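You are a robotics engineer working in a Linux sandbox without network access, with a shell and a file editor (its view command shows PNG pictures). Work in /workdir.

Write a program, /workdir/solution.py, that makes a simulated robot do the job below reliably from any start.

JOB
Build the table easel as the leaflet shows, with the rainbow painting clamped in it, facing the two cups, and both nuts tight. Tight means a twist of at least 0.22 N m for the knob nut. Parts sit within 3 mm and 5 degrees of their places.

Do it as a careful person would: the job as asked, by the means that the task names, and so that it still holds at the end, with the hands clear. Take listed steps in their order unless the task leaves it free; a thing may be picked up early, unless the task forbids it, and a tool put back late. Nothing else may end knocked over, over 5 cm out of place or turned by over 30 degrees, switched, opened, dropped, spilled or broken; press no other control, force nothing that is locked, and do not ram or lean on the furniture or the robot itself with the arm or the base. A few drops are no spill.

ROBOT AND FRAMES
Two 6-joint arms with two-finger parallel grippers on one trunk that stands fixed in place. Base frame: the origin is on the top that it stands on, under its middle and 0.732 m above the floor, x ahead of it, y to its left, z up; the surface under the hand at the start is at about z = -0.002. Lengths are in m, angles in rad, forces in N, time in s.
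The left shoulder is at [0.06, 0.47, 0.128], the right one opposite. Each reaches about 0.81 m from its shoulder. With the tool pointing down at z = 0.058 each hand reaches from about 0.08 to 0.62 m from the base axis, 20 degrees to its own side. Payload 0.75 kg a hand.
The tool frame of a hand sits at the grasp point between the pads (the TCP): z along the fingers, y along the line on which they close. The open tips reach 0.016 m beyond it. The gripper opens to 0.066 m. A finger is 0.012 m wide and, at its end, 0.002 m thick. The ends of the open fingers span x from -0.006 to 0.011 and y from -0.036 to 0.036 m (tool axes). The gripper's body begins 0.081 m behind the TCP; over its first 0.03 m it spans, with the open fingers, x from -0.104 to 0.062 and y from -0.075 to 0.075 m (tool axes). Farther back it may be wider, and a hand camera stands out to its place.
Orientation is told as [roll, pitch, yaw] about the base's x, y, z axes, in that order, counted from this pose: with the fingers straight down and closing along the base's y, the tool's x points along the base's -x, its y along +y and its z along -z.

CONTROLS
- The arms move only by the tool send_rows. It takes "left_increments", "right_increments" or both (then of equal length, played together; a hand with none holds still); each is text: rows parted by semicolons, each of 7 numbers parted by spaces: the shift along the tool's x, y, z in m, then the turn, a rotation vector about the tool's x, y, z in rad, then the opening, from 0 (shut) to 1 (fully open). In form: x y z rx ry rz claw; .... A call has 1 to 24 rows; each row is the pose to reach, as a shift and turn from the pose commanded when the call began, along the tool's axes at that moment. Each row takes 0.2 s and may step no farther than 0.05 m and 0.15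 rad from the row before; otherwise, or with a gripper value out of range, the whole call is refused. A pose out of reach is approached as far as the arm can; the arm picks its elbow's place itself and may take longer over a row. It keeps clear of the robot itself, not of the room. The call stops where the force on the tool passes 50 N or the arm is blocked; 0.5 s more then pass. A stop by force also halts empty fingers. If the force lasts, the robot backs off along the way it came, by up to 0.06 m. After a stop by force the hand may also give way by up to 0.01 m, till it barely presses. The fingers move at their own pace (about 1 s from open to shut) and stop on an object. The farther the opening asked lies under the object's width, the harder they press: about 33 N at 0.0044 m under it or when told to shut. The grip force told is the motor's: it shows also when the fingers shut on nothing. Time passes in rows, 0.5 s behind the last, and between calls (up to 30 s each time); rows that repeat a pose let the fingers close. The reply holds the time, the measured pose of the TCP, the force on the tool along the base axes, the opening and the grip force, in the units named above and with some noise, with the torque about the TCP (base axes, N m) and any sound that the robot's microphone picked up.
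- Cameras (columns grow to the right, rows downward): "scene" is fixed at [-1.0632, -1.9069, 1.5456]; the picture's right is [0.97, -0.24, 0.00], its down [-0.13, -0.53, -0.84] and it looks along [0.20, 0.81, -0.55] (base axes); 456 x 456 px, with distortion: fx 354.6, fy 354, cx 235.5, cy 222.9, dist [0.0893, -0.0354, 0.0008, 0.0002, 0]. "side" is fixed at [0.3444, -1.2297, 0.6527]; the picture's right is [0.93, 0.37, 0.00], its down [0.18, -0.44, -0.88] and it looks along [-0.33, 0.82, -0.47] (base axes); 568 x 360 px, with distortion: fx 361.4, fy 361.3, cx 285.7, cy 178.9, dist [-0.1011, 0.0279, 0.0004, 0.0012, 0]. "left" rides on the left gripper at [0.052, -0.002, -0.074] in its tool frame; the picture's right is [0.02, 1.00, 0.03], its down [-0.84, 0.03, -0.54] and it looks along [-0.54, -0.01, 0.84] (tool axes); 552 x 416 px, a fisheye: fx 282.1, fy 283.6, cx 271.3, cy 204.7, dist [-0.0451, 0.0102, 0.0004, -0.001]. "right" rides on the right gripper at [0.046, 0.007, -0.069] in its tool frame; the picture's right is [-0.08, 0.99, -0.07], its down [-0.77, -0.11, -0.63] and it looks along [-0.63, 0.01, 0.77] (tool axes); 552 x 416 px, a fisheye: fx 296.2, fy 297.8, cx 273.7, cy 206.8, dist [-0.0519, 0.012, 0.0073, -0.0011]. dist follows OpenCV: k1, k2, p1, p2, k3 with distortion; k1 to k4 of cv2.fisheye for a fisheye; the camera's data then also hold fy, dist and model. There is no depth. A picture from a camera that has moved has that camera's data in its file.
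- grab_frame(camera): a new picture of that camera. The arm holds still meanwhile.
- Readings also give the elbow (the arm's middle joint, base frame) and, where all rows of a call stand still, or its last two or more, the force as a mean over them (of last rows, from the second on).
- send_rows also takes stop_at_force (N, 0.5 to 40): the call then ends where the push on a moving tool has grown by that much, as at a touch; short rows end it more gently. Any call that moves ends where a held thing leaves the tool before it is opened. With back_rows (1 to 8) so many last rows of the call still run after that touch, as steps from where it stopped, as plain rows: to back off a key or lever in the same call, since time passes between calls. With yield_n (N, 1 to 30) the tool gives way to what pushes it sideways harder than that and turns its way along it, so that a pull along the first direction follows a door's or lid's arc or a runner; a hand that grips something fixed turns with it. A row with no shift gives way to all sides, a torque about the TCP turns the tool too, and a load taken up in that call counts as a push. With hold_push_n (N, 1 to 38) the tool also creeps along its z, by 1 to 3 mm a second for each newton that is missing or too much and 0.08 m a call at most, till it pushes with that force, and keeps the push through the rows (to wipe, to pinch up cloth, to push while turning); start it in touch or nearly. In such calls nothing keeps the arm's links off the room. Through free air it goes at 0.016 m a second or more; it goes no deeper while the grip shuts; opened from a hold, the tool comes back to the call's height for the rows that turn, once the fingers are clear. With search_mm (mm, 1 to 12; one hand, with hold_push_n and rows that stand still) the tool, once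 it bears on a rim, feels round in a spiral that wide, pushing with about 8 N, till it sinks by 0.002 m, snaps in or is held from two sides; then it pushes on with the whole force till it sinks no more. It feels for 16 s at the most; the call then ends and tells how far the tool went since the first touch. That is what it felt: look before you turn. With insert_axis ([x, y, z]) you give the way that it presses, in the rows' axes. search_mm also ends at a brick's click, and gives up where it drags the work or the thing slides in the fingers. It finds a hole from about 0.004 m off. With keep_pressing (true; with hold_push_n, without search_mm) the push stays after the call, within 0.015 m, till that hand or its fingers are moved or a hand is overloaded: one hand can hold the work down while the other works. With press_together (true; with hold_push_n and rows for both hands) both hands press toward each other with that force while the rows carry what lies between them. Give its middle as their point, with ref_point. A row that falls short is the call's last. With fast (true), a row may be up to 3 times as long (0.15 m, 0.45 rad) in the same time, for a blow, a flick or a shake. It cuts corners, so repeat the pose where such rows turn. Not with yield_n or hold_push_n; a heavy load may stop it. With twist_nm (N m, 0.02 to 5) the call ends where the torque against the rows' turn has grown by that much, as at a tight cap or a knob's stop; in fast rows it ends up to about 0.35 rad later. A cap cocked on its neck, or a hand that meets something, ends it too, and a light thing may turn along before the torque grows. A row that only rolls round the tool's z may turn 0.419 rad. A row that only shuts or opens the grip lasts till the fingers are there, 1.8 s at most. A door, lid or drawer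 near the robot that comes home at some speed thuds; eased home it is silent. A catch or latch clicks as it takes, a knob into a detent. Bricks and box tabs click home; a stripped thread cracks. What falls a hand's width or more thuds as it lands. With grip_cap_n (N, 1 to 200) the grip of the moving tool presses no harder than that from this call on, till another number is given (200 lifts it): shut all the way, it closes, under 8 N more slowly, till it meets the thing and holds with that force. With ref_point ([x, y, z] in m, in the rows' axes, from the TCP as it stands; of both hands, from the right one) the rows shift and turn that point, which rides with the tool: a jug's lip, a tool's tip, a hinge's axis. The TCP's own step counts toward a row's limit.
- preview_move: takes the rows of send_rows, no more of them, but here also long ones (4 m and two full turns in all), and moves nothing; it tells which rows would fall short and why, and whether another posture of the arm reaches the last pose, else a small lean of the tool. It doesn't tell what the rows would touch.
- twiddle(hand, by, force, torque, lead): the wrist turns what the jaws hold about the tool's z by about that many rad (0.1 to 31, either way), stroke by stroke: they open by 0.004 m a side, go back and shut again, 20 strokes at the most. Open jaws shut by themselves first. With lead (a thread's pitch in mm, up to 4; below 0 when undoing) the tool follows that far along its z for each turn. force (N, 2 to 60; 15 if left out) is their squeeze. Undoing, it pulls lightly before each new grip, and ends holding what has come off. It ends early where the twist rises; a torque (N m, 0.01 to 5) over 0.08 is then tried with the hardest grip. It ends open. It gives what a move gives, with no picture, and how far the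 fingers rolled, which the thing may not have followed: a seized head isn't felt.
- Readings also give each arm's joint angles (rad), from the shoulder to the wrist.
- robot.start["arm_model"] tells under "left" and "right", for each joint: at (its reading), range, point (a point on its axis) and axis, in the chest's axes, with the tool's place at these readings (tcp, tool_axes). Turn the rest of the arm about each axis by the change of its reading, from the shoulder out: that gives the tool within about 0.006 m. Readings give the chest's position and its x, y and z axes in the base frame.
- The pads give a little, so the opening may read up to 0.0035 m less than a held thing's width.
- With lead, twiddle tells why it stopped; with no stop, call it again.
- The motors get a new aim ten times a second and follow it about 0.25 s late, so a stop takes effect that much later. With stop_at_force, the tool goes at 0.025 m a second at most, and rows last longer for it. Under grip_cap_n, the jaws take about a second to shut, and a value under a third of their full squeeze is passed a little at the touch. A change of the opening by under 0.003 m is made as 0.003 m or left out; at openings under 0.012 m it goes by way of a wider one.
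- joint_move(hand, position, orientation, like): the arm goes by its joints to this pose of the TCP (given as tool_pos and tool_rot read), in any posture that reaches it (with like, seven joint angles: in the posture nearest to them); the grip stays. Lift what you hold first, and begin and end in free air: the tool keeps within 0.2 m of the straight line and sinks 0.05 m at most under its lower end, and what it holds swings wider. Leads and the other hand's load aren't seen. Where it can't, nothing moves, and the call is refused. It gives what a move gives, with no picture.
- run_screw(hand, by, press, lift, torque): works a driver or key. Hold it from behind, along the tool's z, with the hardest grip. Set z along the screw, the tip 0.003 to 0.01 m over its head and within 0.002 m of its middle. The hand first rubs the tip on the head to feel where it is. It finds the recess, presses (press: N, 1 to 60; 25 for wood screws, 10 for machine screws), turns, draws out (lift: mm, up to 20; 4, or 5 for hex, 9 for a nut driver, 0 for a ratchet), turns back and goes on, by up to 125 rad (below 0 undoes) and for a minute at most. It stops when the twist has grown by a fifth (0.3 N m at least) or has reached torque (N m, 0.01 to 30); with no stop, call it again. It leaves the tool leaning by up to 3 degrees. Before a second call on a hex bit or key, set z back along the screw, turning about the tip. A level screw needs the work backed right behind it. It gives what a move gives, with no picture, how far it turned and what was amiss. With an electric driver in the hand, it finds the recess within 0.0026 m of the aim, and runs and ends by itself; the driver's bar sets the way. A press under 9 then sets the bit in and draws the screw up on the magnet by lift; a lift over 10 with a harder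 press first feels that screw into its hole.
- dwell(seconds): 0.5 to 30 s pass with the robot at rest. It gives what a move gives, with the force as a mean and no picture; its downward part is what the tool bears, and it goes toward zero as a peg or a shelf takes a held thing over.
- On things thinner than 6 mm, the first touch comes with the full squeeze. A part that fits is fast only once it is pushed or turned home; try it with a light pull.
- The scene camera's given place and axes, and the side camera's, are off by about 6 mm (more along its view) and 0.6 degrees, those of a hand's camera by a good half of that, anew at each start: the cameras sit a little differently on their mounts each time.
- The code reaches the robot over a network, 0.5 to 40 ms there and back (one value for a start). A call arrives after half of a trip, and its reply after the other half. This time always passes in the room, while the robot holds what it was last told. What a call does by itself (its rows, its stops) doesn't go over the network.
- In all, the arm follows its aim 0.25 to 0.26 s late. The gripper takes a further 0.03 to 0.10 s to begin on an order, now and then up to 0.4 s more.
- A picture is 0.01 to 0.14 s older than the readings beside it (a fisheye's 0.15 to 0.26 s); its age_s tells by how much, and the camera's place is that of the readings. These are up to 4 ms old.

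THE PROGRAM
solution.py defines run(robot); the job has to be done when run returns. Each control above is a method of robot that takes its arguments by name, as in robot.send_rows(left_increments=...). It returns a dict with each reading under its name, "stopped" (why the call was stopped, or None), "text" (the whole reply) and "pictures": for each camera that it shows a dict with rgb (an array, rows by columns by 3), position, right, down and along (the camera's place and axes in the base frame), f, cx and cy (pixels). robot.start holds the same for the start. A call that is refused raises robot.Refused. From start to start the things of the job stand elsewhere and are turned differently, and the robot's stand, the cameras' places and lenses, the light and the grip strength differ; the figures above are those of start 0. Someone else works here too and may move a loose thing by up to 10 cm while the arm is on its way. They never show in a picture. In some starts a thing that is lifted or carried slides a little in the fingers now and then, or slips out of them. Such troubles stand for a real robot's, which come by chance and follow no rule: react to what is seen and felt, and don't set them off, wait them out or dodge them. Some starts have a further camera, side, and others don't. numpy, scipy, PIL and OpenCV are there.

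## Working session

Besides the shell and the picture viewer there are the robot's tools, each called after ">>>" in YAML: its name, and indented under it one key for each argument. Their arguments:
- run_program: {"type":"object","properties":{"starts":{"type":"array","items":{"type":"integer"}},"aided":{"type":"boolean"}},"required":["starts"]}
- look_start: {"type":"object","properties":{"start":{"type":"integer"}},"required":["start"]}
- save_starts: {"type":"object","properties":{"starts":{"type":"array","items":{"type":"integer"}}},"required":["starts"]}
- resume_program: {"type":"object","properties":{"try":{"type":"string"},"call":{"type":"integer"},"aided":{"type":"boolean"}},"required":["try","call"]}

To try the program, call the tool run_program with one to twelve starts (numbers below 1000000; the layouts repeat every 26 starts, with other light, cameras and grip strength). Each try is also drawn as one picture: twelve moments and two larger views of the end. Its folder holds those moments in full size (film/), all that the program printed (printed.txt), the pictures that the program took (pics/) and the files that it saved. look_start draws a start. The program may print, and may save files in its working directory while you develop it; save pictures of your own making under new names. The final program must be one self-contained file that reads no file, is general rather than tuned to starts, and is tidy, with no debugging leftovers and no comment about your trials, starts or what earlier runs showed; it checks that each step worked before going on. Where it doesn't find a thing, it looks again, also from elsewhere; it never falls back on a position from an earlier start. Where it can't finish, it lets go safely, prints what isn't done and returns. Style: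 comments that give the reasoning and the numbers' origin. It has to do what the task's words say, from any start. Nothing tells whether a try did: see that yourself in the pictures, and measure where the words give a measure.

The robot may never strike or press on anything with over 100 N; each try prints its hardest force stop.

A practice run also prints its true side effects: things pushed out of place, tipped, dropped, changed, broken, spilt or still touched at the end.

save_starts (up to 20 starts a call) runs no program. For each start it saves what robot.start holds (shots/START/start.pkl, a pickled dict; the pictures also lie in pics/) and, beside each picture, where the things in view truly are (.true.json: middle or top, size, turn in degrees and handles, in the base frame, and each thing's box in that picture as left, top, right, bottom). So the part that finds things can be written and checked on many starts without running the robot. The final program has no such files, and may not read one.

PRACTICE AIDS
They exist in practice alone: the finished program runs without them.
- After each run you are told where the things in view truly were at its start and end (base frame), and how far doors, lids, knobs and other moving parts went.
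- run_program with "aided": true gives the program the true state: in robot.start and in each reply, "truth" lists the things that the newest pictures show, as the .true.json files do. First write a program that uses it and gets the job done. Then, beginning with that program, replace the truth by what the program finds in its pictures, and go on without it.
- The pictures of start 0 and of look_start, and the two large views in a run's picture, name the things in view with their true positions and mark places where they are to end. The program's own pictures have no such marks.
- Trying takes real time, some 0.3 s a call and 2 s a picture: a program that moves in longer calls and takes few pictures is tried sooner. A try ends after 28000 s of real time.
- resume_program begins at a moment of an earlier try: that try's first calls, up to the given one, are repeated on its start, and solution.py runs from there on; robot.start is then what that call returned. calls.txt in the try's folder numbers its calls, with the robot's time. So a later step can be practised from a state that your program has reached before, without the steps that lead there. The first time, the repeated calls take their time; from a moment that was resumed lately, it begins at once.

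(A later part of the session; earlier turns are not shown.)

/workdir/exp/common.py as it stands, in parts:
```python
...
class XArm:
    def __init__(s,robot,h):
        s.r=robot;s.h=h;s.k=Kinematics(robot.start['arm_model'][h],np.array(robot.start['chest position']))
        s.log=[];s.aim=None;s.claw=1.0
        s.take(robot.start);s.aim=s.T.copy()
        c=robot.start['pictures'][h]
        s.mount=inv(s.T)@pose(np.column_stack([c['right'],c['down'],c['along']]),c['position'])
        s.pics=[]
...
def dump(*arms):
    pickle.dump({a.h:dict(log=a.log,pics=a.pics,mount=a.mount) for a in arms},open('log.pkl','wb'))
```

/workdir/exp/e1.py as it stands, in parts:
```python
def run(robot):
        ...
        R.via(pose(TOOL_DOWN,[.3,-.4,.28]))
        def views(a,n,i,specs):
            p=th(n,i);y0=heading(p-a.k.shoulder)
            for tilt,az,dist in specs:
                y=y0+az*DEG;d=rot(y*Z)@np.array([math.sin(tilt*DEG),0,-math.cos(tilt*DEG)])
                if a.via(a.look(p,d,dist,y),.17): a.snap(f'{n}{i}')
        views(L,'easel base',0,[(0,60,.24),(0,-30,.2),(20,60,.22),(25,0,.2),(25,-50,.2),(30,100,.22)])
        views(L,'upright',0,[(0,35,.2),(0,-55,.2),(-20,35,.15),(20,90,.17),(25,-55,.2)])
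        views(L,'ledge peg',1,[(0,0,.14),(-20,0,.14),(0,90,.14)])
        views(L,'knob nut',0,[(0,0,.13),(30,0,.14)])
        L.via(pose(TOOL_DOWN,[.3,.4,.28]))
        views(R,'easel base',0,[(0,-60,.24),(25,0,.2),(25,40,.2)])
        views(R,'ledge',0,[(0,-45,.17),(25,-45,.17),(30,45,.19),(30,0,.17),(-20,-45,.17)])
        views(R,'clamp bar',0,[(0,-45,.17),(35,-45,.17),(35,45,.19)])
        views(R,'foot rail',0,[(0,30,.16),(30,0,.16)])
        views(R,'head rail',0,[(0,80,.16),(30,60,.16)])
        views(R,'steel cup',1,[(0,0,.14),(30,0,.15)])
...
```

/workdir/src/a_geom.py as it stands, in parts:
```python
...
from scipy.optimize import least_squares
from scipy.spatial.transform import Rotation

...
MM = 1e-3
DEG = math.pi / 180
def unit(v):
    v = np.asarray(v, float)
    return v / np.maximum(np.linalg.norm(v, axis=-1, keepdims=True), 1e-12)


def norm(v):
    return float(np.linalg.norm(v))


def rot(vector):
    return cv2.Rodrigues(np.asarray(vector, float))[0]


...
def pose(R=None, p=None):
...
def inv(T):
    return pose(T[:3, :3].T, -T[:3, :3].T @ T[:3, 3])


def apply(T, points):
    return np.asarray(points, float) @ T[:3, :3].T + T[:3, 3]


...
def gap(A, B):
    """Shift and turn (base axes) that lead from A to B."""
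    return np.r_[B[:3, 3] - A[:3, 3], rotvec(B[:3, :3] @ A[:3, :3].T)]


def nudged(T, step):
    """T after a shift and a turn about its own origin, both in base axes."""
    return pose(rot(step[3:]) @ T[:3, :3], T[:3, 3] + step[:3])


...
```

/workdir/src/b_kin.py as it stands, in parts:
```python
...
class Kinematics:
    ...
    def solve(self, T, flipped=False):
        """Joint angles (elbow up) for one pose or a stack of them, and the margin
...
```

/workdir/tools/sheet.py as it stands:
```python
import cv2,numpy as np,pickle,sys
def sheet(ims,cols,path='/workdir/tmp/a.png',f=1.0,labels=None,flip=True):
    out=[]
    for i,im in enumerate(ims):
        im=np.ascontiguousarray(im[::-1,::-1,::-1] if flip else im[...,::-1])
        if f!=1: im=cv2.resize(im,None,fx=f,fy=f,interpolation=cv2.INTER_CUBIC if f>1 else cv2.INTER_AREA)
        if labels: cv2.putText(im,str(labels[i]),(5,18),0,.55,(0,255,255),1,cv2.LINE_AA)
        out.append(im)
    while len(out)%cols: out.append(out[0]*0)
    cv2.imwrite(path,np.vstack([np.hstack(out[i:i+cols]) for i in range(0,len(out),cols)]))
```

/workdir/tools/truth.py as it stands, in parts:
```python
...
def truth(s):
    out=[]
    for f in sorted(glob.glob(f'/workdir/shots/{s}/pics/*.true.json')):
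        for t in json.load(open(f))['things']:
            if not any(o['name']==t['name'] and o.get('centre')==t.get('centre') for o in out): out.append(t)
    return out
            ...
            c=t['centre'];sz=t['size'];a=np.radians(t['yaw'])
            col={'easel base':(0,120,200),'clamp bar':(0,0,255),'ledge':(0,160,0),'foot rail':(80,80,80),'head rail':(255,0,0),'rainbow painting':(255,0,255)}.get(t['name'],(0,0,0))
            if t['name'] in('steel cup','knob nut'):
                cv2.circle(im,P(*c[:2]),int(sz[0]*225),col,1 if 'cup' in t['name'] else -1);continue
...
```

```bash
cd /workdir
sed -i 's/^from scipy.spatial.transform import Rotation/from scipy.spatial import ConvexHull\nfrom scipy.spatial.transform import Rotation/' src/a_geom.py
cat > tmp/cam.py <<'E'
import sys;sys.path.insert(0,'/workdir/tools')
exec(open('/workdir/src/a_geom.py').read());exec(open('/workdir/src/b_kin.py').read())
import pickle
from sheet import sheet
np.set_printoptions(precision=2,suppress=True,linewidth=200)
def project(c,P):
    r=np.hypot(P[:,0],P[:,1]);th=np.arctan2(r,P[:,2]);k=c['dist'];t2=th*th
    d=th*(1+t2*(k[0]+t2*(k[1]+t2*(k[2]+t2*k[3]))))/np.maximum(r,1e-9)
    return np.c_[c['cx']+c['f']*d*P[:,0],c['cy']+c['fy']*d*P[:,1]]
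E
cat > tmp/fing.py <<'E'
exec(open('/workdir/tmp/cam.py').read())
cams=[]
for s in range(12):
    d=pickle.load(open(f'/workdir/runs/007_start{s}/log.pkl','rb'))
    for h in d:
        P=d[h]['pics'];g=lambda p:p['c']['rgb'].astype(np.float32).mean(2)
        cams.append((d[h]['mount'],P[0]['c'],[(np.mean([p['w'] for p in P[:6]]),np.mean([g(p) for p in P[:6]],0)),(P[6]['w'],g(P[6])),(P[7]['w'],g(P[7]))]))
V=np.array([[5,0,16],[-5,0,16],[-28,2,-55],[5,2,16],[20,16,-38.]])
E=[(0,1,6),(1,2,20),(3,4,20)]
def pts(V,w):
    out=[];dirs=[];sg=[]
    for side in(1,-1):
        for k,(a,b,n) in enumerate(E):
            if w<.01 and k<2: continue
            t=np.linspace(.2 if k==0 else .06,.8 if k==0 else 1,n)[:,None]
            out.append(((V[a]*(1-t)+V[b]*t)*MM+[0,w/2,0])*[1,side,1]);dirs.append(np.tile(unit(V[b]-V[a])*[1,side,1]*side*(1 if k<2 else -1),(n,1)))
    return np.vstack(out),np.vstack(dirs)
M=np.zeros((len(cams),6))
def uvs(i,V,m,w):
    T=inv(nudged(cams[i][0],m));P,D=pts(V,w);u=project(cams[i][1],apply(T,P));t=unit(project(cams[i][1],apply(T,P+D*1e-4))-u)
    return u,np.c_[-t[:,1],t[:,0]]
V0=V.copy()
for R in(35,25,15,8,4,3,3):
    obs=[]
    for i,(m,c,ims) in enumerate(cams):
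        for w,g in ims:
            u,n=uvs(i,V,M[i],w);d=np.arange(-R,R+.01,.25);q=u[:,None]+n[:,None]*d[:,None]
            pr=ndimage.map_coordinates(g if R<10 else np.minimum(g,110),[q[...,1],q[...,0]],order=1,mode='nearest');gr=ndimage.gaussian_filter1d(pr,4,order=1,axis=1)
            k=gr.argmax(1);obs.append((i,w,u+n*d[k][:,None],n,gr.max(1)>2))
    def res(x):
        V_=x[:15].reshape(5,3);M_=x[15:].reshape(-1,6)
        r=[((uvs(i,V_,M_[i]*MM,w)[0]-t)*n).sum(1)*ok for i,w,t,n,ok in obs]
        r=np.concatenate(r);res.r=r;c=R/6
        return np.r_[np.sign(r)*c*np.sqrt(np.log1p((r/c)**2)),(M_/[2.5,2.5,2.5,4,4,4]).ravel(),((V_-V0)/np.array([[30,30,30],[30,30,30],[30,30,.01],[30,30,.01],[30,30,.01]])).ravel(),(V_[0,2]-V_[1,2])*10]
    x=np.r_[V.ravel(),M.ravel()/MM]
    for it in range(2):
        r0=res(x);J=np.zeros((len(r0),len(x)))
        own=np.concatenate([np.full(len(t),i) for i,w,t,n,ok in obs]+[np.repeat(np.arange(len(cams)),6),np.full(16,-1)])
        for j in range(15): e=x.copy();e[j]+=1e-3;J[:,j]=(res(e)-r0)/1e-3
        for j in range(6):
            e=x.copy();e[15+j::6]+=1e-3;dd=(res(e)-r0)/1e-3
            for i in range(len(cams)): J[own==i,15+6*i+j]=dd[own==i]
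        x-=np.linalg.lstsq(J,r0,rcond=None)[0]*.8
    res(x);V=x[:15].reshape(5,3);M=x[15:].reshape(-1,6)*MM;print(R,np.median(abs(res.r)))
print(V);print((M/MM).std(0),(M/MM).mean(0));print((M/MM)[:8])
pickle.dump((V,M),open('/workdir/tmp/fing.pkl','wb'))
# carve the finger
gx,gy,gz=np.meshgrid(np.arange(-50,45,1.5),np.arange(-2,50,1.5),np.arange(-85,20,1.5),indexing='ij');G=np.c_[gx.ravel(),gy.ravel(),gz.ravel()];cnt=np.zeros(len(G));seen=cnt.copy()
for i,(m,c,ims) in enumerate(cams):
    for w,g in ims:
        for side in(1,-1):
            Pc=apply(inv(nudged(m,M[i])),(G*MM+[0,w/2,0])*[1,side,1]);u=np.round(project(c,Pc)).astype(int);ok=(u[:,0]>=0)&(u[:,0]<552)&(u[:,1]>=0)&(u[:,1]<416)&(Pc[:,2]>0)
            seen+=ok;cnt[ok]+=g[u[ok,1],u[ok,0]]>135
occ=((cnt<3)&(seen>30)).reshape(gx.shape)
for k in range(occ.shape[2]-1,0,-4):
    o=occ[:,:,k]
    if o.any(): print(gz[0,0,k],'x',gx[:,:,k][o].min(),gx[:,:,k][o].max(),'y',gy[:,:,k][o].min(),gy[:,:,k][o].max())
E
python3 tmp/fing.py
```

```text
35 1.6058191603666132
25 0.4145596218357817
15 0.3489679238074899
8 0.24551330933488794
4 0.21626896590351669
3 0.2219077645879792
3 0.23705146164849894
[[  3.32  -0.3   14.94]
 [  0.77  -0.05  14.93]
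 [-24.81   7.06 -55.  ]
 [ 11.06  -0.71  16.  ]
 [ 21.73  22.98 -38.  ]]
[2.71 2.   4.34 2.92 2.66 2.84] [ 1.53 -1.06  0.33 -1.35  0.09 -0.09]
[[-0.82 -0.66  0.5  -1.99 -0.73 -7.28]
 [ 5.75  0.04 -5.6  -1.43  1.55  1.74]
 [-0.09 -0.76 -2.29  3.65 -2.69 -0.36]
 [ 0.53  1.19  0.93  1.8  -2.74 -0.64]
 [ 2.32 -5.62 -2.57  0.6  -1.63  1.27]
 [ 1.77 -1.41  0.32  1.92 -3.35  4.27]
 [ 1.69 -2.76 -2.56 -0.87  0.91 -3.3 ]
 [ 4.36  1.39  0.32 -1.3  -1.35 -2.86]]
18.5 x -50.0 5.5 y 2.5 49.0
12.5 x -50.0 10.0 y 1.0 49.0
6.5 x -50.0 13.0 y -0.5 49.0
0.5 x -50.0 14.5 y -0.5 49.0
-5.5 x -50.0 17.5 y -0.5 43.0
-11.5 x -50.0 19.0 y -2.0 49.0
-17.5 x -50.0 20.5 y -2.0 49.0
-23.5 x -50.0 22.0 y -2.0 47.5
-29.5 x -50.0 25.0 y -0.5 46.0
-35.5 x -50.0 26.5 y -0.5 49.0
-41.5 x -50.0 26.5 y 5.5 49.0
-47.5 x -50.0 29.5 y 4.0 49.0
-53.5 x -50.0 32.5 y 5.5 49.0
-59.5 x -50.0 37.0 y 2.5 49.0
-65.5 x -41.0 40.0 y 2.5 49.0
-71.5 x -14.0 -6.5 y 46.0 49.0
```

```bash
cd /workdir; python3 - <<'E'
s=open('tmp/fing.py').read()
s=s.replace("np.sign(r)*c*np.sqrt(np.log1p((r/c)**2))","r*W")
s=s.replace("    for it in range(2):\n        r0=res(x)","    for it in range(3):\n        W=1;res(x);W=1/np.sqrt(1+(res.r/(R/8))**2)\n        r0=res(x)").replace("[0]*.8","[0]")
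s=s[:s.index('# carve')]
s+='''
k=0
import collections;acc=collections.defaultdict(list)
for i,w,t,n,ok in obs: acc[round(w,2)].append(res.r[k:k+len(t)]);k+=len(t)
for w,v in acc.items(): print(w,np.median(v,0).reshape(2,-1)[:,::2])
out=[]
for i in(2,5):
  for w,g in cams[i][2]:
    im=cv2.resize(np.dstack([(255*(g/255)**.5).astype(np.uint8)]*3),None,fx=3,fy=3,interpolation=cv2.INTER_CUBIC)
    u=uvs(i,V,M[i],w)[0]
    for p in u: cv2.circle(im,tuple(int(round(a*3+1)) for a in p),1,(255,0,0),-1)
    out.append(cv2.getRectSubPix(im,(560,480),tuple(u[0]*3+[90,150])))
sheet(out,3,flip=False)
'''
open('tmp/fing.py','w').write(s)
E
python3 tmp/fing.py
```

```text
35 0.5931826704363868
25 0.3484972292802811
15 0.32151228901326045
8 0.2506703871641347
4 0.21369462872128564
3 0.24038468841674032
3 0.21109962894057638
[[  5.     0.    12.27]
 [ -1.6    0.26  12.27]
 [-26.27   7.12 -55.  ]
 [  9.84  -0.55  16.  ]
 [ 20.49  23.19 -38.  ]]
[2.74 2.06 2.97 2.49 2.37 2.68] [-0.   -0.97  0.   -1.23 -0.01 -0.06]
[[-2.14 -0.61  0.81 -1.5  -0.09 -6.73]
 [ 4.47  0.07 -5.29 -1.37  1.68  1.8 ]
 [-1.4  -0.83 -2.01  3.12 -2.18 -0.77]
 [-0.73  1.3   1.08  2.36 -2.09  0.19]
 [ 1.01 -5.67 -2.26  0.32 -1.33  1.02]
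 [ 0.47 -1.5   0.68  1.34 -2.92  3.45]
 [ 0.41 -2.77 -2.24 -0.86  0.89 -3.26]
 [ 3.12  1.48  0.47 -0.82 -0.98 -2.22]]
0.07 [[ 0.    0.    0.    0.01 -0.01  0.03 -0.   -0.04  0.05 -0.03 -0.04 -0.03 -0.    0.25  0.02  0.06  0.05  0.04  0.12  0.04  0.22  0.05  0.53]
 [ 0.    0.    0.    0.03  0.07  0.03  0.01  0.03 -0.05 -0.09 -0.07 -0.11 -0.1   0.03 -0.01 -0.02 -0.01  0.02  0.    0.03  0.03  0.05  0.53]]
0.03 [[ 0.    0.    0.   -0.01 -0.03 -0.03 -0.02  0.03  0.03  0.02  0.11  0.14  0.24 -0.27 -0.41 -0.53 -0.66 -0.65 -0.88 -0.79 -0.81 -1.02 -0.47]
 [ 0.    0.    0.    0.02  0.03  0.02 -0.    0.04  0.02  0.   -0.01  0.01 -0.02 -0.38 -0.41 -0.4  -0.51 -0.62 -0.86 -0.78 -0.85 -0.93 -0.45]]
0.0 [[0.07 0.41 0.31 0.24 0.39 0.26 0.16 0.48 0.37 1.01]
 [0.13 0.37 0.55 0.46 0.26 0.34 0.58 0.26 0.53 1.34]]
```

View /workdir/tmp/a.png

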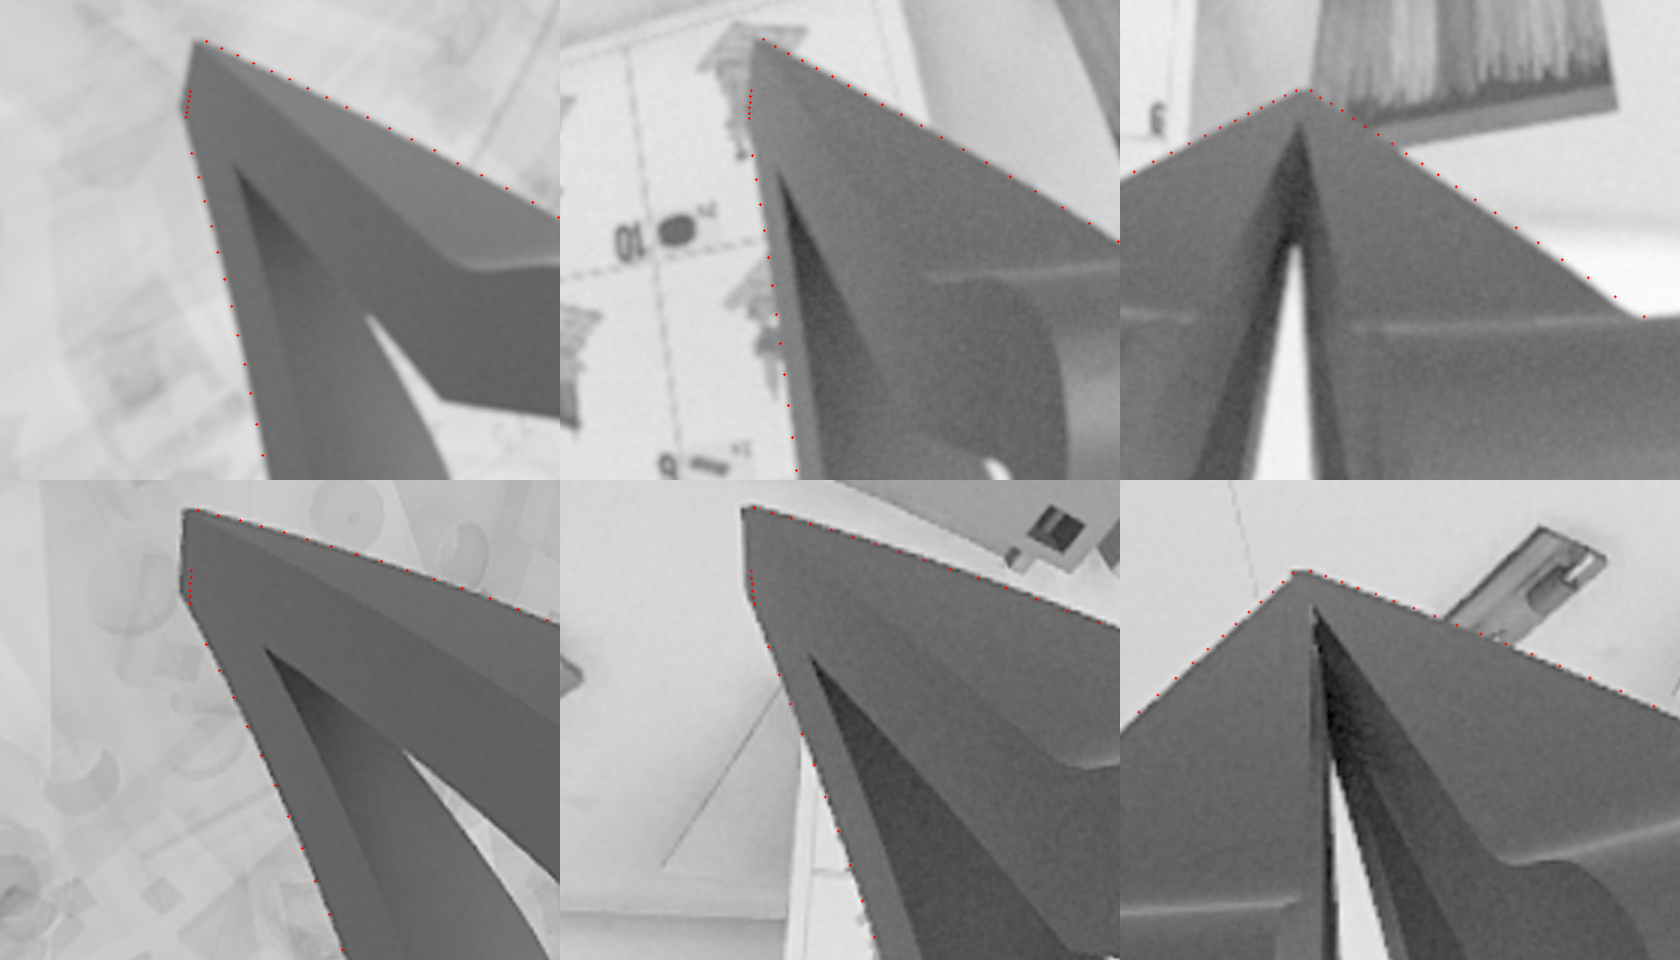

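```bash
cd /workdir; python3 - <<'E'
s=open('tmp/fing.py').read()
s=s.replace("V=np.array([[5,0,16],[-5,0,16],[-28,2,-55],[5,2,16],[20,16,-38.]])","V=np.array([[10,0,13],[-3,0,13],[-26,7,-55],[10,1,13],[20,22,-34.]])")
s=s.replace("[30,30,.01],[30,30,.01],[30,30,.01]","[30,30,.01],[30,30,30],[30,30,.01]").replace("(V_[0,2]-V_[1,2])*10]","(V_[0,2]-V_[1,2])*10,(V_[0,2]-V_[3,2])*100,(V_[0,0]-V_[3,0])*100]").replace("np.full(16,-1)","np.full(18,-1)").replace("g if R<10 else np.minimum","g if 1 else np.minimum")
open('tmp/fing.py','w').write(s)
E
python3 tmp/fing.py | tail -22
```

```text
3 0.23564630243740334
3 0.2460836534057967
[[ 10.03   0.02  15.28]
 [ -0.49  -0.05  15.27]
 [-26.22   7.1  -55.  ]
 [ 10.03  -0.3   15.28]
 [ 19.64  21.54 -34.  ]]
[2.73 2.06 2.97 2.8  2.34 2.83] [-0.   -0.98  0.   -1.38  0.   -0.1 ]
[[-2.1  -0.67  0.78 -2.02 -0.66 -7.24]
 [ 4.5   0.05 -5.24 -1.45  1.28  1.77]
 [-1.38 -0.83 -2.    3.2  -2.29 -0.78]
 [-0.76  1.27  1.17  2.3  -1.95 -0.01]
 [ 1.   -5.68 -2.3   0.27 -1.03  0.85]
 [ 0.47 -1.45  0.62  1.74 -2.84  3.87]
 [ 0.4  -2.8  -2.24 -1.01  0.99 -3.72]
 [ 3.06  1.44  0.64 -1.09 -0.99 -2.53]]
0.07 [[-0.01 -0.02  0.   -0.   -0.    0.   -0.   -0.    0.   -0.01 -0.   -0.   -0.    0.22 -0.02  0.22  0.23 -0.    0.22  0.02  0.01  0.01  0.04]
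 [-0.    0.    0.   -0.    0.01 -0.   -0.    0.   -0.   -0.   -0.01 -0.11 -0.01  0.02  0.01  0.   -0.01 -0.01 -0.    0.01  0.    0.   -0.  ]]
0.03 [[-0.01 -0.   -0.01 -0.   -0.    0.    0.    0.02  0.25  0.02  0.03  0.15  0.25 -0.4  -0.39 -0.39 -0.63 -0.74 -0.88 -0.74 -1.   -0.99 -1.05]
 [ 0.   -0.    0.    0.    0.01  0.   -0.    0.01  0.01  0.01  0.01  0.02  0.   -0.38 -0.5  -0.38 -0.26 -0.74 -0.75 -0.99 -1.01 -1.01 -1.  ]]
0.0 [[-0.    0.37  0.25  0.37  0.24  0.14  0.38  0.49  0.38  0.26]
 [ 0.11  0.35  0.48  0.47  0.48  0.47  0.24  0.48  0.61  0.61]]
```

```bash
cd /workdir
cat > src/c_solids.py <<'E'


# ----------------------------------------------------------------------------
# Shapes: convex solids less convex holes
# ----------------------------------------------------------------------------

NOTHING, WOOD, BROWN, RED, BLACK, STEEL, BRASS, BOARD, PALE, PAINT = range(10)


class Solid:
    """The convex hull of corners given in mm."""

    def __init__(self, corners, stuff=NOTHING):
        self.corners = np.array(corners, float) * MM
        self.planes = np.unique(ConvexHull(self.corners).equations.round(7) + 0.0, axis=0)
        self.stuff = stuff

    def distance(self, points):
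        """Below zero inside; outside, a lower bound of the true distance."""
        return (points @ self.planes[:, :3].T + self.planes[:, 3]).max(-1)

    def edges(self):
        """Both ends and both face normals of each edge."""
        on = abs(self.corners @ self.planes[:, :3].T + self.planes[:, 3]) < 1e-6
        for i, j in zip(*np.nonzero(np.triu(on.T.astype(int) @ on == 2, 1))):
            yield *self.corners[on[:, i] & on[:, j]], self.planes[[i, j], :3]


def box(x, y, z, stuff=NOTHING):
    """Each side is a range, or a half width about zero."""
    return Solid(list(itertools.product(*[(-s, s) if np.isscalar(s) else s for s in (x, y, z)])), stuff)


def rod(centre, rings, stuff=NOTHING, axis=2, sides=20):
    """A turned shape: rings of (place along the axis, radius) about centre."""
    a = np.arange(sides) * 2 * math.pi / sides
    grow = 2 / (1 + math.cos(math.pi / sides))      # the polygon straddles the circle
    points = np.vstack([np.c_[grow * r * np.cos(a), grow * r * np.sin(a), 0 * a + h] for h, r in rings])
    return Solid(np.roll(points, axis + 1, 1) + centre, stuff)


class Shape:
    def __init__(self, solids, holes=(), step=2 * MM):
        self.solids, self.holes = list(solids), list(holes)
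        self.corners = np.vstack([s.corners for s in solids])
        self.low, self.high = self.corners.min(0), self.corners.max(0)
        self.middle, self.radius = (self.low + self.high) / 2, norm(self.high - self.low) / 2
        self.stuffs = np.array([s.stuff for s in solids])
        self._sample_edges(step)

    def distance(self, points):
        """Distance to the solids, holes ignored."""
        return np.min([s.distance(points) for s in self.solids], 0)

    def holds(self, points):
        inside = self.distance(points) < 0
        for hole in self.holes:
            inside &= hole.distance(points) > 0
        return inside

    def _sample_edges(self, step):
        """Points on the convex edges: where just one of the four quarters round an edge is filled."""
        points, along, faces = [], [], []
        for solid in self.solids + self.holes:
            for a, b, normals in solid.edges():
                n = max(1, round(norm(b - a) / step))
                points.append(a + np.outer((np.arange(n) + 0.5) / n, b - a))
                along.append(np.tile(unit(b - a), (n, 1)))
                faces.append(np.tile(normals, (n, 1, 1)))
        points, along, faces = np.vstack(points), np.vstack(along), np.vstack(faces)
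        signs = np.array([[1, 1], [1, -1], [-1, 1], [-1, -1]])
        ways = np.linalg.pinv(faces)
        filled = np.array([self.holds(points + 0.05 * MM * unit(ways @ s)) for s in signs])
        keep = filled.sum(0) == 1
        self.points, self.along = points[keep], along[keep]
        self.faces = (-faces * signs[filled.argmax(0)][:, :, None])[keep]

    def cast(self, origin, rays):
        """First hit of each ray: distance, stuff, face normal, and whether it is a hole's wall."""
        def span(solid):
            speed = rays @ solid.planes[:, :3].T
            at = -(solid.planes[:, :3] @ origin + solid.planes[:, 3]) / np.where(speed == 0, 1e-12, speed)
            enter, leave = np.where(speed < 0, at, -np.inf), np.where(speed < 0, np.inf, at)
            return enter.max(1), leave.min(1), solid.planes[enter.argmax(1), :3], -solid.planes[leave.argmin(1), :3]

        n = len(rays)
        depth, stuff, normal, sunk = np.full(n, np.inf), np.zeros(n, int), np.zeros((n, 3)), np.zeros(n, bool)
        holes = [span(hole) for hole in self.holes]
        for solid in self.solids:
            enter, leave, face, _ = span(solid)
            wall = np.zeros(n, bool)
            for first, last, _, inner in holes:
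                through = (first - 1e-5 < enter) & (enter < last) & (first < last)
                enter, face[through] = np.where(through, last, enter), inner[through]
                wall |= through
            hit = (enter < leave - 1e-5) & (enter > 0) & (enter < depth)
            depth[hit], stuff[hit], normal[hit], sunk[hit] = enter[hit], solid.stuff, face[hit], wall[hit]
        return depth, stuff, normal, sunk


class Body:
    """A shape at a pose and size."""

    def __init__(self, shape, T, size=1.0):
        self.shape, self.T, self.size = shape, T, size

    def world(self, points):
        return apply(self.T, np.asarray(points) * self.size)

    def local(self, points):
        return (points - self.T[:3, 3]) @ self.T[:3, :3] / self.size

    @property
    def middle(self):
        return self.world(self.shape.middle)

    def distance(self, points):
        return self.shape.distance(self.local(points)) * self.size


def cast(bodies, origin, rays):
    """Shape.cast over several bodies; also tells which body was hit (-1: none)."""
    n = len(rays)
    depth, stuff, normal = np.full(n, np.inf), np.zeros(n, int), np.zeros((n, 3))
    sunk, which = np.zeros(n, bool), np.full(n, -1)
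    for i, body in enumerate(bodies):
        start, ways = body.local(origin), rays @ body.T[:3, :3] + 1e-12
        a, b = (body.shape.low - start) / ways, (body.shape.high - start) / ways
        near = np.flatnonzero(np.maximum(np.minimum(a, b).max(1), 0) <= np.maximum(a, b).min(1))
        if len(near):
            d, s, f, w = body.shape.cast(start, ways[near])
            first = d * body.size < depth[near]
            k = near[first]
            depth[k], stuff[k], sunk[k], which[k] = d[first] * body.size, s[first], w[first], i
            normal[k] = f[first] @ body.T[:3, :3].T
    return depth, stuff, normal, sunk, which
E
cat > tmp/cal.py <<'E'
exec(open('/workdir/tmp/cam.py').read());exec(open('/workdir/src/c_solids.py').read())
from truth import truth
D0=dict(sp=64,bhx=10.5,bhy=7.5,bf=30,bb=30,rw=22,rh=20,rear=76,front=106,tray=14,tf=104,cx=40,cy=68,cr=20,
 fhx=11,fhy=8,lb=14,lf=11,ls=14,ll=22,lw=10,lhx=11,lhy=8,cb=14,ct=12,clx=50,chx=11,chy=8,hr=3.75,nr=15.2,nh=3.2,ci=17,
 ul=230,uc=4,ucl=8,sr=3,ph=72,pr=3.3,pk=24,pp=3)
def shapes(d):
    g=type('g',(),d);pm=(-g.sp,g.sp)
    sl=lambda hx,hy,z:[box((x-hx,x+hx),hy,z) for x in pm]
    S={}
    S['easel base']=lambda:Shape([box(100,(-g.bf,g.bb),(0,36),WOOD),box((-100,-100+g.rw),(-g.front,g.rear),(0,g.rh),WOOD),box((100-g.rw,100),(-g.front,g.rear),(0,g.rh),WOOD),box(100-g.rw,(-g.tf,-g.bf),(0,g.tray),WOOD)],sl(g.bhx,g.bhy,(6,36))+[rod((x,-g.cy,0),[(6,g.cr),(g.tray,g.cr)],sides=32) for x in(-g.cx,g.cx)])
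    S['foot rail']=lambda:Shape([box(84,16,(0,16),BROWN)],sl(g.fhx,g.fhy,(0,16)))
    S['ledge']=lambda:Shape([box(84,(-g.lf,g.lb),(0,32),WOOD),box(84,(g.lb-54,-g.lf),(0,g.ls),WOOD),box(84,(g.lb-54,g.lb-54+g.lw),(g.ls,g.ll),WOOD)],sl(g.lhx,g.lhy,(0,32)))
    S['clamp bar']=lambda:Shape([box(84,(g.cb-54,g.cb),(12-g.ct,12),RED),box(g.clx,(g.cb-54,g.cb-46),(-10,12-g.ct),RED)],sl(g.chx,g.chy,(12-g.ct,12)))
    S['head rail']=lambda:Shape([box(80,13,(0,12),WOOD)],[rod((x,0,0),[(0,g.hr),(12,g.hr)]) for x in pm])
    S['knob nut']=lambda:Shape([rod(0,[(0,g.nr),(14,g.nr)],BLACK,sides=36)],[rod(0,[(0,g.nh),(14,g.nh)])])
    S['steel cup']=lambda:Shape([rod(0,[(0,18),(30,18)],STEEL,sides=36)],[rod(0,[(2,g.ci),(30,g.ci)],sides=36)])
    S['upright']=lambda:Shape([Solid([(a*(10-c),b*(7-c2),z) for z,c,c2 in((0,0,0),(g.ul-g.ucl,0,0),(g.ul,g.uc,g.uc*.7)) for a in(-1,1) for b in(-1,1)],WOOD),rod(0,[(g.ul,g.sr),(251,g.sr),(254,.8)],STEEL)],[rod((0,0,g.ph),[(-10,g.pr),(10,g.pr)],axis=0)])
    S['ledge peg']=lambda:Shape([rod(0,[(0,8),(g.pk,8)],BROWN),rod(0,[(g.pk,g.pp),(41,g.pp),(43,g.pp-1)],BRASS)])
    S['rainbow painting']=lambda:Shape([box(63.5,8,(0,102),BLACK)])
    return S
SH={k:f() for k,f in shapes(D0).items()}
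def rays(c,uv):
    x=(uv-[c['cx'],c['cy']])/[c['f'],c['fy']];rd=np.maximum(np.hypot(*x.T),1e-9);th=rd.copy();k=c['dist']
    for _ in range(6): t2=th*th;th=rd/(1+t2*(k[0]+t2*(k[1]+t2*(k[2]+t2*k[3]))))
    return np.c_[x*(np.sin(th)/rd)[:,None],np.cos(th)]
def look(im,uv): return cv2.remap(im,uv[...,0].astype(np.float32),uv[...,1].astype(np.float32),cv2.INTER_LINEAR,borderMode=cv2.BORDER_REPLICATE)
def edges(p,C,bodies,i,cell=3):
    c=p['c'];b=bodies[i];s=b.shape;o=C[:3,3];Ci=inv(C)
    fr=(s.faces*(b.local(o)-s.points)[:,None]).sum(2)>0
    sharp=(s.faces[:,0]*s.faces[:,1]).sum(1)<.7
    k=np.flatnonzero((fr.sum(1)==1)|(fr.all(1)&sharp));P=b.world(s.points[k]);u=project(c,apply(Ci,P))
    ok=(u>3).all(1)&(u<[548,412]).all(1);k,P,u=k[ok],P[ok],u[ok]
    ok=p['free'][u[:,1].astype(int),u[:,0].astype(int)];k,P,u=k[ok],P[ok],u[ok]
    if len(k)<5: return None
    G=np.stack([(project(c,apply(Ci,P+e*1e-5))-u)/1e-5 for e in np.eye(3)],2)
    t=unit(np.einsum('nij,nj->ni',G,s.along[k]@b.T[:3,:3].T));n=np.c_[-t[:,1],t[:,0]]
    _,j=np.unique(np.c_[(u/cell).astype(int),fr[k].sum(1)],axis=0,return_index=True);k,P,u,G,n=k[j],P[j],u[j],G[j],n[j]
    dist=np.linalg.norm(P-o,axis=1);m=len(k)
    dep,st,nm,sk,wh=cast(bodies,o,np.vstack([unit(P-o),rays(c,np.vstack([u-2*n,u+2*n]))@C[:3,:3].T]))
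    ok=dep[:m]>dist-4e-4;F=s.faces[k]@b.T[:3,:3].T;nm=nm[m:].reshape(2,m,3)
    match=(np.einsum('snk,nfk->nsf',nm,F).max(1)>.9).all(1)
    crease=fr[k].all(1);ok&=~crease|match
    soft=crease&~sk[m:].reshape(2,m).any(0)
    return dict(k=k[ok],P=P[ok],u=u[ok],n=n[ok],G=G[ok],g=np.einsum('ni,nij->nj',n,G)[ok],soft=soft[ok],i=np.full(ok.sum(),i))
def alledges(p,C,bodies):
    E=[e for e in (edges(p,C,bodies,i) for i in range(len(bodies)) if norm(bodies[i].middle-C[:3,3])<.7) if e]
    return {k:np.concatenate([e[k] for e in E]) for k in E[0]} if E else None
def search(p,E,R):
    d=np.arange(-R-2,R+2.01,.5);t=np.c_[E['n'][:,1],-E['n'][:,0]]
    pr=np.mean([look(p['f'],(E['u']+a*t)[:,None]+E['n'][:,None]*d[:,None]) for a in(-1,0,1)],0)
    g=np.linalg.norm(ndimage.gaussian_filter1d(pr,1.3,order=1,axis=1),axis=2)*2
    pk=(g[:,1:-1]>g[:,2:])&(g[:,1:-1]>=g[:,:-2]);sc=pk*np.sqrt(g[:,1:-1])*np.exp(-d[1:-1]**2/(2*R*R));j=sc.argmax(1)+1;r=np.arange(len(j))
    a,b,c=g[r,j-1],g[r,j],g[r,j+1];off=d[j]+.25*(a-c)/np.minimum(a-2*b+c,-1e-6)
    w=(sc.max(1)>0)*b**2/(b**2+25**2)*np.where(E['soft'],.3,1)
    return np.where(w>0,off,0),w
def prep(P):
    for h in('left','right'):
        Q=[p for p in P if p['h']==h and p['w']>.065]
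        if not Q: continue
        free=cv2.erode((np.max([p['c']['rgb'].min(2) for p in Q],0)>125).astype(np.uint8),np.ones((9,9)))>0
        for p in Q: p['free']=free;p['f']=p['c']['rgb'].astype(np.float32);c=p['c'];p['C0']=pose(Rotation.from_matrix(np.column_stack([c['right'],c['down'],c['along']])).as_matrix(),c['position'])
    return [p for p in P if 'free' in p]
def scale_of(T): return np.mean([t['size'][0]*1e3/n for t in T for k,n in(('easel base',200),('ledge',168),('head rail',160)) if t['name']==k]+[t['size'][2]*1e3/254 for t in T if t['name']=='upright'])
def bodies_of(T):
    s=scale_of(T);B=[];N=[]
    for t in T:
        if t['name'] in SH and (t['tilt']==0 or (t['name']=='clamp bar' and t['tilt']==11)) and t['name']!='rainbow painting':
            sh=SH[t['name']];R=rot(t['yaw']*DEG*Z)@rot(-t['tilt']*DEG*X);B.append(Body(sh,pose(R,t['centre']-R@sh.middle*s),s));N.append(t['name'])
    return B,N
rng=np.random.default_rng(0)
def coarse(p,C,B,sig):
    E=alledges(p,C,B)
    if E is None or len(E['k'])<60: return None
    j=np.flatnonzero(~E['soft']);j=j[::max(1,len(j)//200)]
    f=cv2.GaussianBlur(p['f'],(0,0),1);gx,gy=cv2.Sobel(f,-1,1,0)/8,cv2.Sobel(f,-1,0,1)/8
    mag=np.sqrt((gx*gx+gy*gy).sum(2));ang=.5*np.arctan2(2*(gx*gy).sum(2),(gx*gx-gy*gy).sum(2))
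    maps=[(np.minimum(mag,25)*np.cos(ang-a*math.pi/6)**8*p['free']).astype(np.float32) for a in range(6)]
    ob=np.round(np.arctan2(E['n'][j,1],E['n'][j,0])*6/math.pi).astype(int)%6
    G=E['G'][j];J=-np.concatenate([G,np.cross((E['P'][j]-C[:3,3])[:,None],G)],2)
    H=rng.normal(size=(6000,6))*sig
    for bl,sp in((6,.3),(4,.2),(3,.1),(2,.06),(1.5,.04),(1,.02)):
        Mp=np.array([np.sqrt(cv2.GaussianBlur(m,(0,0),bl)) for m in maps])
        U=np.round(E['u'][j]+np.einsum('nij,hj->hni',J,H)).astype(int)
        sc=Mp[ob,U[...,1].clip(0,415),U[...,0].clip(0,551)].mean(1);best=H[np.argsort(-sc)[:20]]
        H=np.vstack([best,np.repeat(best,60,0)+rng.normal(size=(1200,6))*sig*sp])
    return nudged(C,best[0])
def fine(p,C,B):
    for R in(6,5,4,3,2,1.5):
        E=alledges(p,C,B)
        if E is None or len(E['k'])<30: return C,0,None
        off,w=search(p,E,R);J=-np.c_[E['g'],np.cross(E['P']-C[:3,3],E['g'])];x=np.zeros(6)
        for _ in range(5): ww=w/(1+((off-J@x)/(R/3))**2);H=J.T@(J*ww[:,None])+np.diag([1e4]*3+[400]*3);x=np.linalg.solve(H,J.T@(ww*off))
        C=nudged(C,x)
    return C,((abs(off)<1)&(w>.2))[~E['soft']].mean(),H
def overlay(p,C,B,f=2):
    im=cv2.resize(p['c']['rgb'],None,fx=f,fy=f,interpolation=cv2.INTER_CUBIC);E=alledges(p,C,B)
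    if E:
      for u,s in zip(E['u'],E['soft']): cv2.circle(im,tuple(int(round((a*f+(f-1)/2)*16)) for a in u),14,(0,0,255) if s else (0,255,0),-1,cv2.LINE_AA,4)
    return im
E
cat > tmp/c1.py <<'E'
exec(open('/workdir/tmp/cal.py').read())
import time;t=time.time()
d=pickle.load(open('/workdir/runs/006_start4/log.pkl','rb'));d2=pickle.load(open('/workdir/runs/007_start4/log.pkl','rb'))
P=prep(d['left']['pics']+d['right']['pics']+d2['left']['pics']+d2['right']['pics'])
B,N=bodies_of(truth(4))
for i,p in enumerate(P):
    C=coarse(p,p['C0'],B,np.array([.006]*3+[.04]*3));p['qual']=0
    if C is None: continue
    p['C'],p['qual'],p['H']=fine(p,C,B);g=gap(p['C0'],p['C']);R=p['T'][:3,:3]
    print(i,p['h'][0],p['tag'],'%.2f'%p['qual'],g[:3]*1e3,R.T@g[3:]/DEG)
print(time.time()-t)
pickle.dump(P,open('/workdir/tmp/P4.pkl','wb'))
sheet([overlay(P[i],P[i]['C'],B) for i in(2,16,21,24)],2)
E
python3 tmp/c1.py
```

```text
0 l easel base0 0.47 [-3.22 -1.05  4.41] [ 1.25  2.61 -3.24]
1 l easel base0 0.46 [-10.16  -0.53  -3.73] [ 2.5  -2.54 -3.16]
2 l easel base0 0.45 [-3.29 -2.98  3.8 ] [ 0.48  2.84 -4.98]
3 l easel base0 0.51 [-9.82 -4.41  2.1 ] [ 1.42 -0.81 -5.72]
4 l easel base0 0.51 [-13.02  -1.58   0.7 ] [-0.37 -3.59 -4.3 ]
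5 l upright0 0.61 [-22.14  -5.8   30.65] [ 0.06 -0.43 -6.85]
6 l upright0 0.62 [-12.26 -11.15  -9.66] [ 1.56 -3.75 -4.31]
7 l upright0 0.65 [ 2.14 -3.18 -4.36] [ 5.22  1.41 -3.05]
9 l upright0 0.61 [ -8.53 -12.34  -3.47] [-1.25 -4.09 -4.1 ]
10 l ledge peg1 0.69 [-11.1   -4.8   -2.74] [ 3.33 -0.82 -4.72]
11 l ledge peg1 0.65 [-38.76 -33.17  21.41] [ 3.25  5.15 -9.84]
12 l ledge peg1 0.71 [ -3.78 -22.76  14.91] [-0.94  2.11 -4.47]
13 l knob nut0 0.73 [-4.37 -2.95  2.67] [ 3.6  -0.23 -3.88]
14 l knob nut0 0.75 [-3.79 -3.53  4.4 ] [ 0.95 -0.17 -5.89]
15 r easel base0 0.43 [-5.65 -4.64 -0.36] [ 2.45 -2.37 -9.04]
16 r easel base0 0.48 [-7.29  1.23  2.94] [  3.73   2.51 -10.  ]
17 r ledge0 0.59 [-3.49 -7.41  7.6 ] [ 1.3  -2.75 -9.25]
18 r ledge0 0.75 [-6.18 -1.18  7.33] [-0.81 -3.38 -9.93]
19 r ledge0 0.59 [ 6.7  -4.95  4.14] [-0.68  3.09 -9.82]
20 r ledge0 0.28 [-21.03  -3.26 -12.45] [ 3.54 -5.55 -8.93]
21 r ledge0 0.65 [-1.54 -5.89  4.95] [ 2.83 -2.35 -7.54]
22 r clamp bar0 0.52 [-7.45 -0.88  4.74] [ 2.68 -3.85 -7.85]
23 r clamp bar0 0.59 [-9.45 -0.13  7.29] [-2.09 -3.28 -9.68]
24 r clamp bar0 0.16 [  6.4    8.56 -11.77] [-3.8   1.45  0.7 ]
25 r foot rail0 0.73 [ 8.6   9.   12.22] [ 2.41  1.5  -9.01]
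26 r foot rail0 0.77 [ 9.45 -0.26  9.05] [ -0.12  -0.46 -10.82]
27 r head rail0 0.56 [12.28  0.27 13.27] [ 0.56  3.7  -9.78]
28 r head rail0 0.74 [ 4.06 -7.85  5.67] [-2.35  3.76 -9.34]
29 r steel cup1 0.24 [10.28  3.97  0.94] [ 2.67  1.01 -4.11]
30 r steel cup1 0.64 [ 7.58 -6.57  8.73] [  0.88  -0.52 -10.74]
37 l survey 0.58 [  5.16  -7.62 -30.71] [ 5.99 -0.05 -0.94]
38 l survey 0.54 [-7.23 -2.11 -9.31] [ 4.45 -0.96 -1.85]
39 l survey 0.62 [ -7.51  -0.14 -11.34] [ 4.   -1.34 -1.89]
40 l survey 0.76 [-5.7   5.24 -5.87] [ 3.8  -1.16 -1.52]
41 l near 0.48 [-10.79  -1.88  -5.69] [ 3.7  -0.72 -3.03]
42 r survey 0.93 [-0.3  -0.85 10.24] [ 4.85 -0.33 -6.04]
43 r survey 0.80 [ 2.02 -0.06 13.11] [ 4.85 -0.   -5.96]
44 r survey 0.77 [ 4.01 -1.41  8.39] [ 3.99 -0.35 -5.85]
45 r survey 0.69 [11.76  3.97 10.86] [ 3.16  0.26 -6.24]
46 r survey 0.82 [10.86  9.79 12.36] [ 2.93 -0.05 -5.8 ]
47 r near 0.60 [ 0.93 -2.71  7.26] [ 4.12 -0.76 -6.7 ]
10.539495706558228
```

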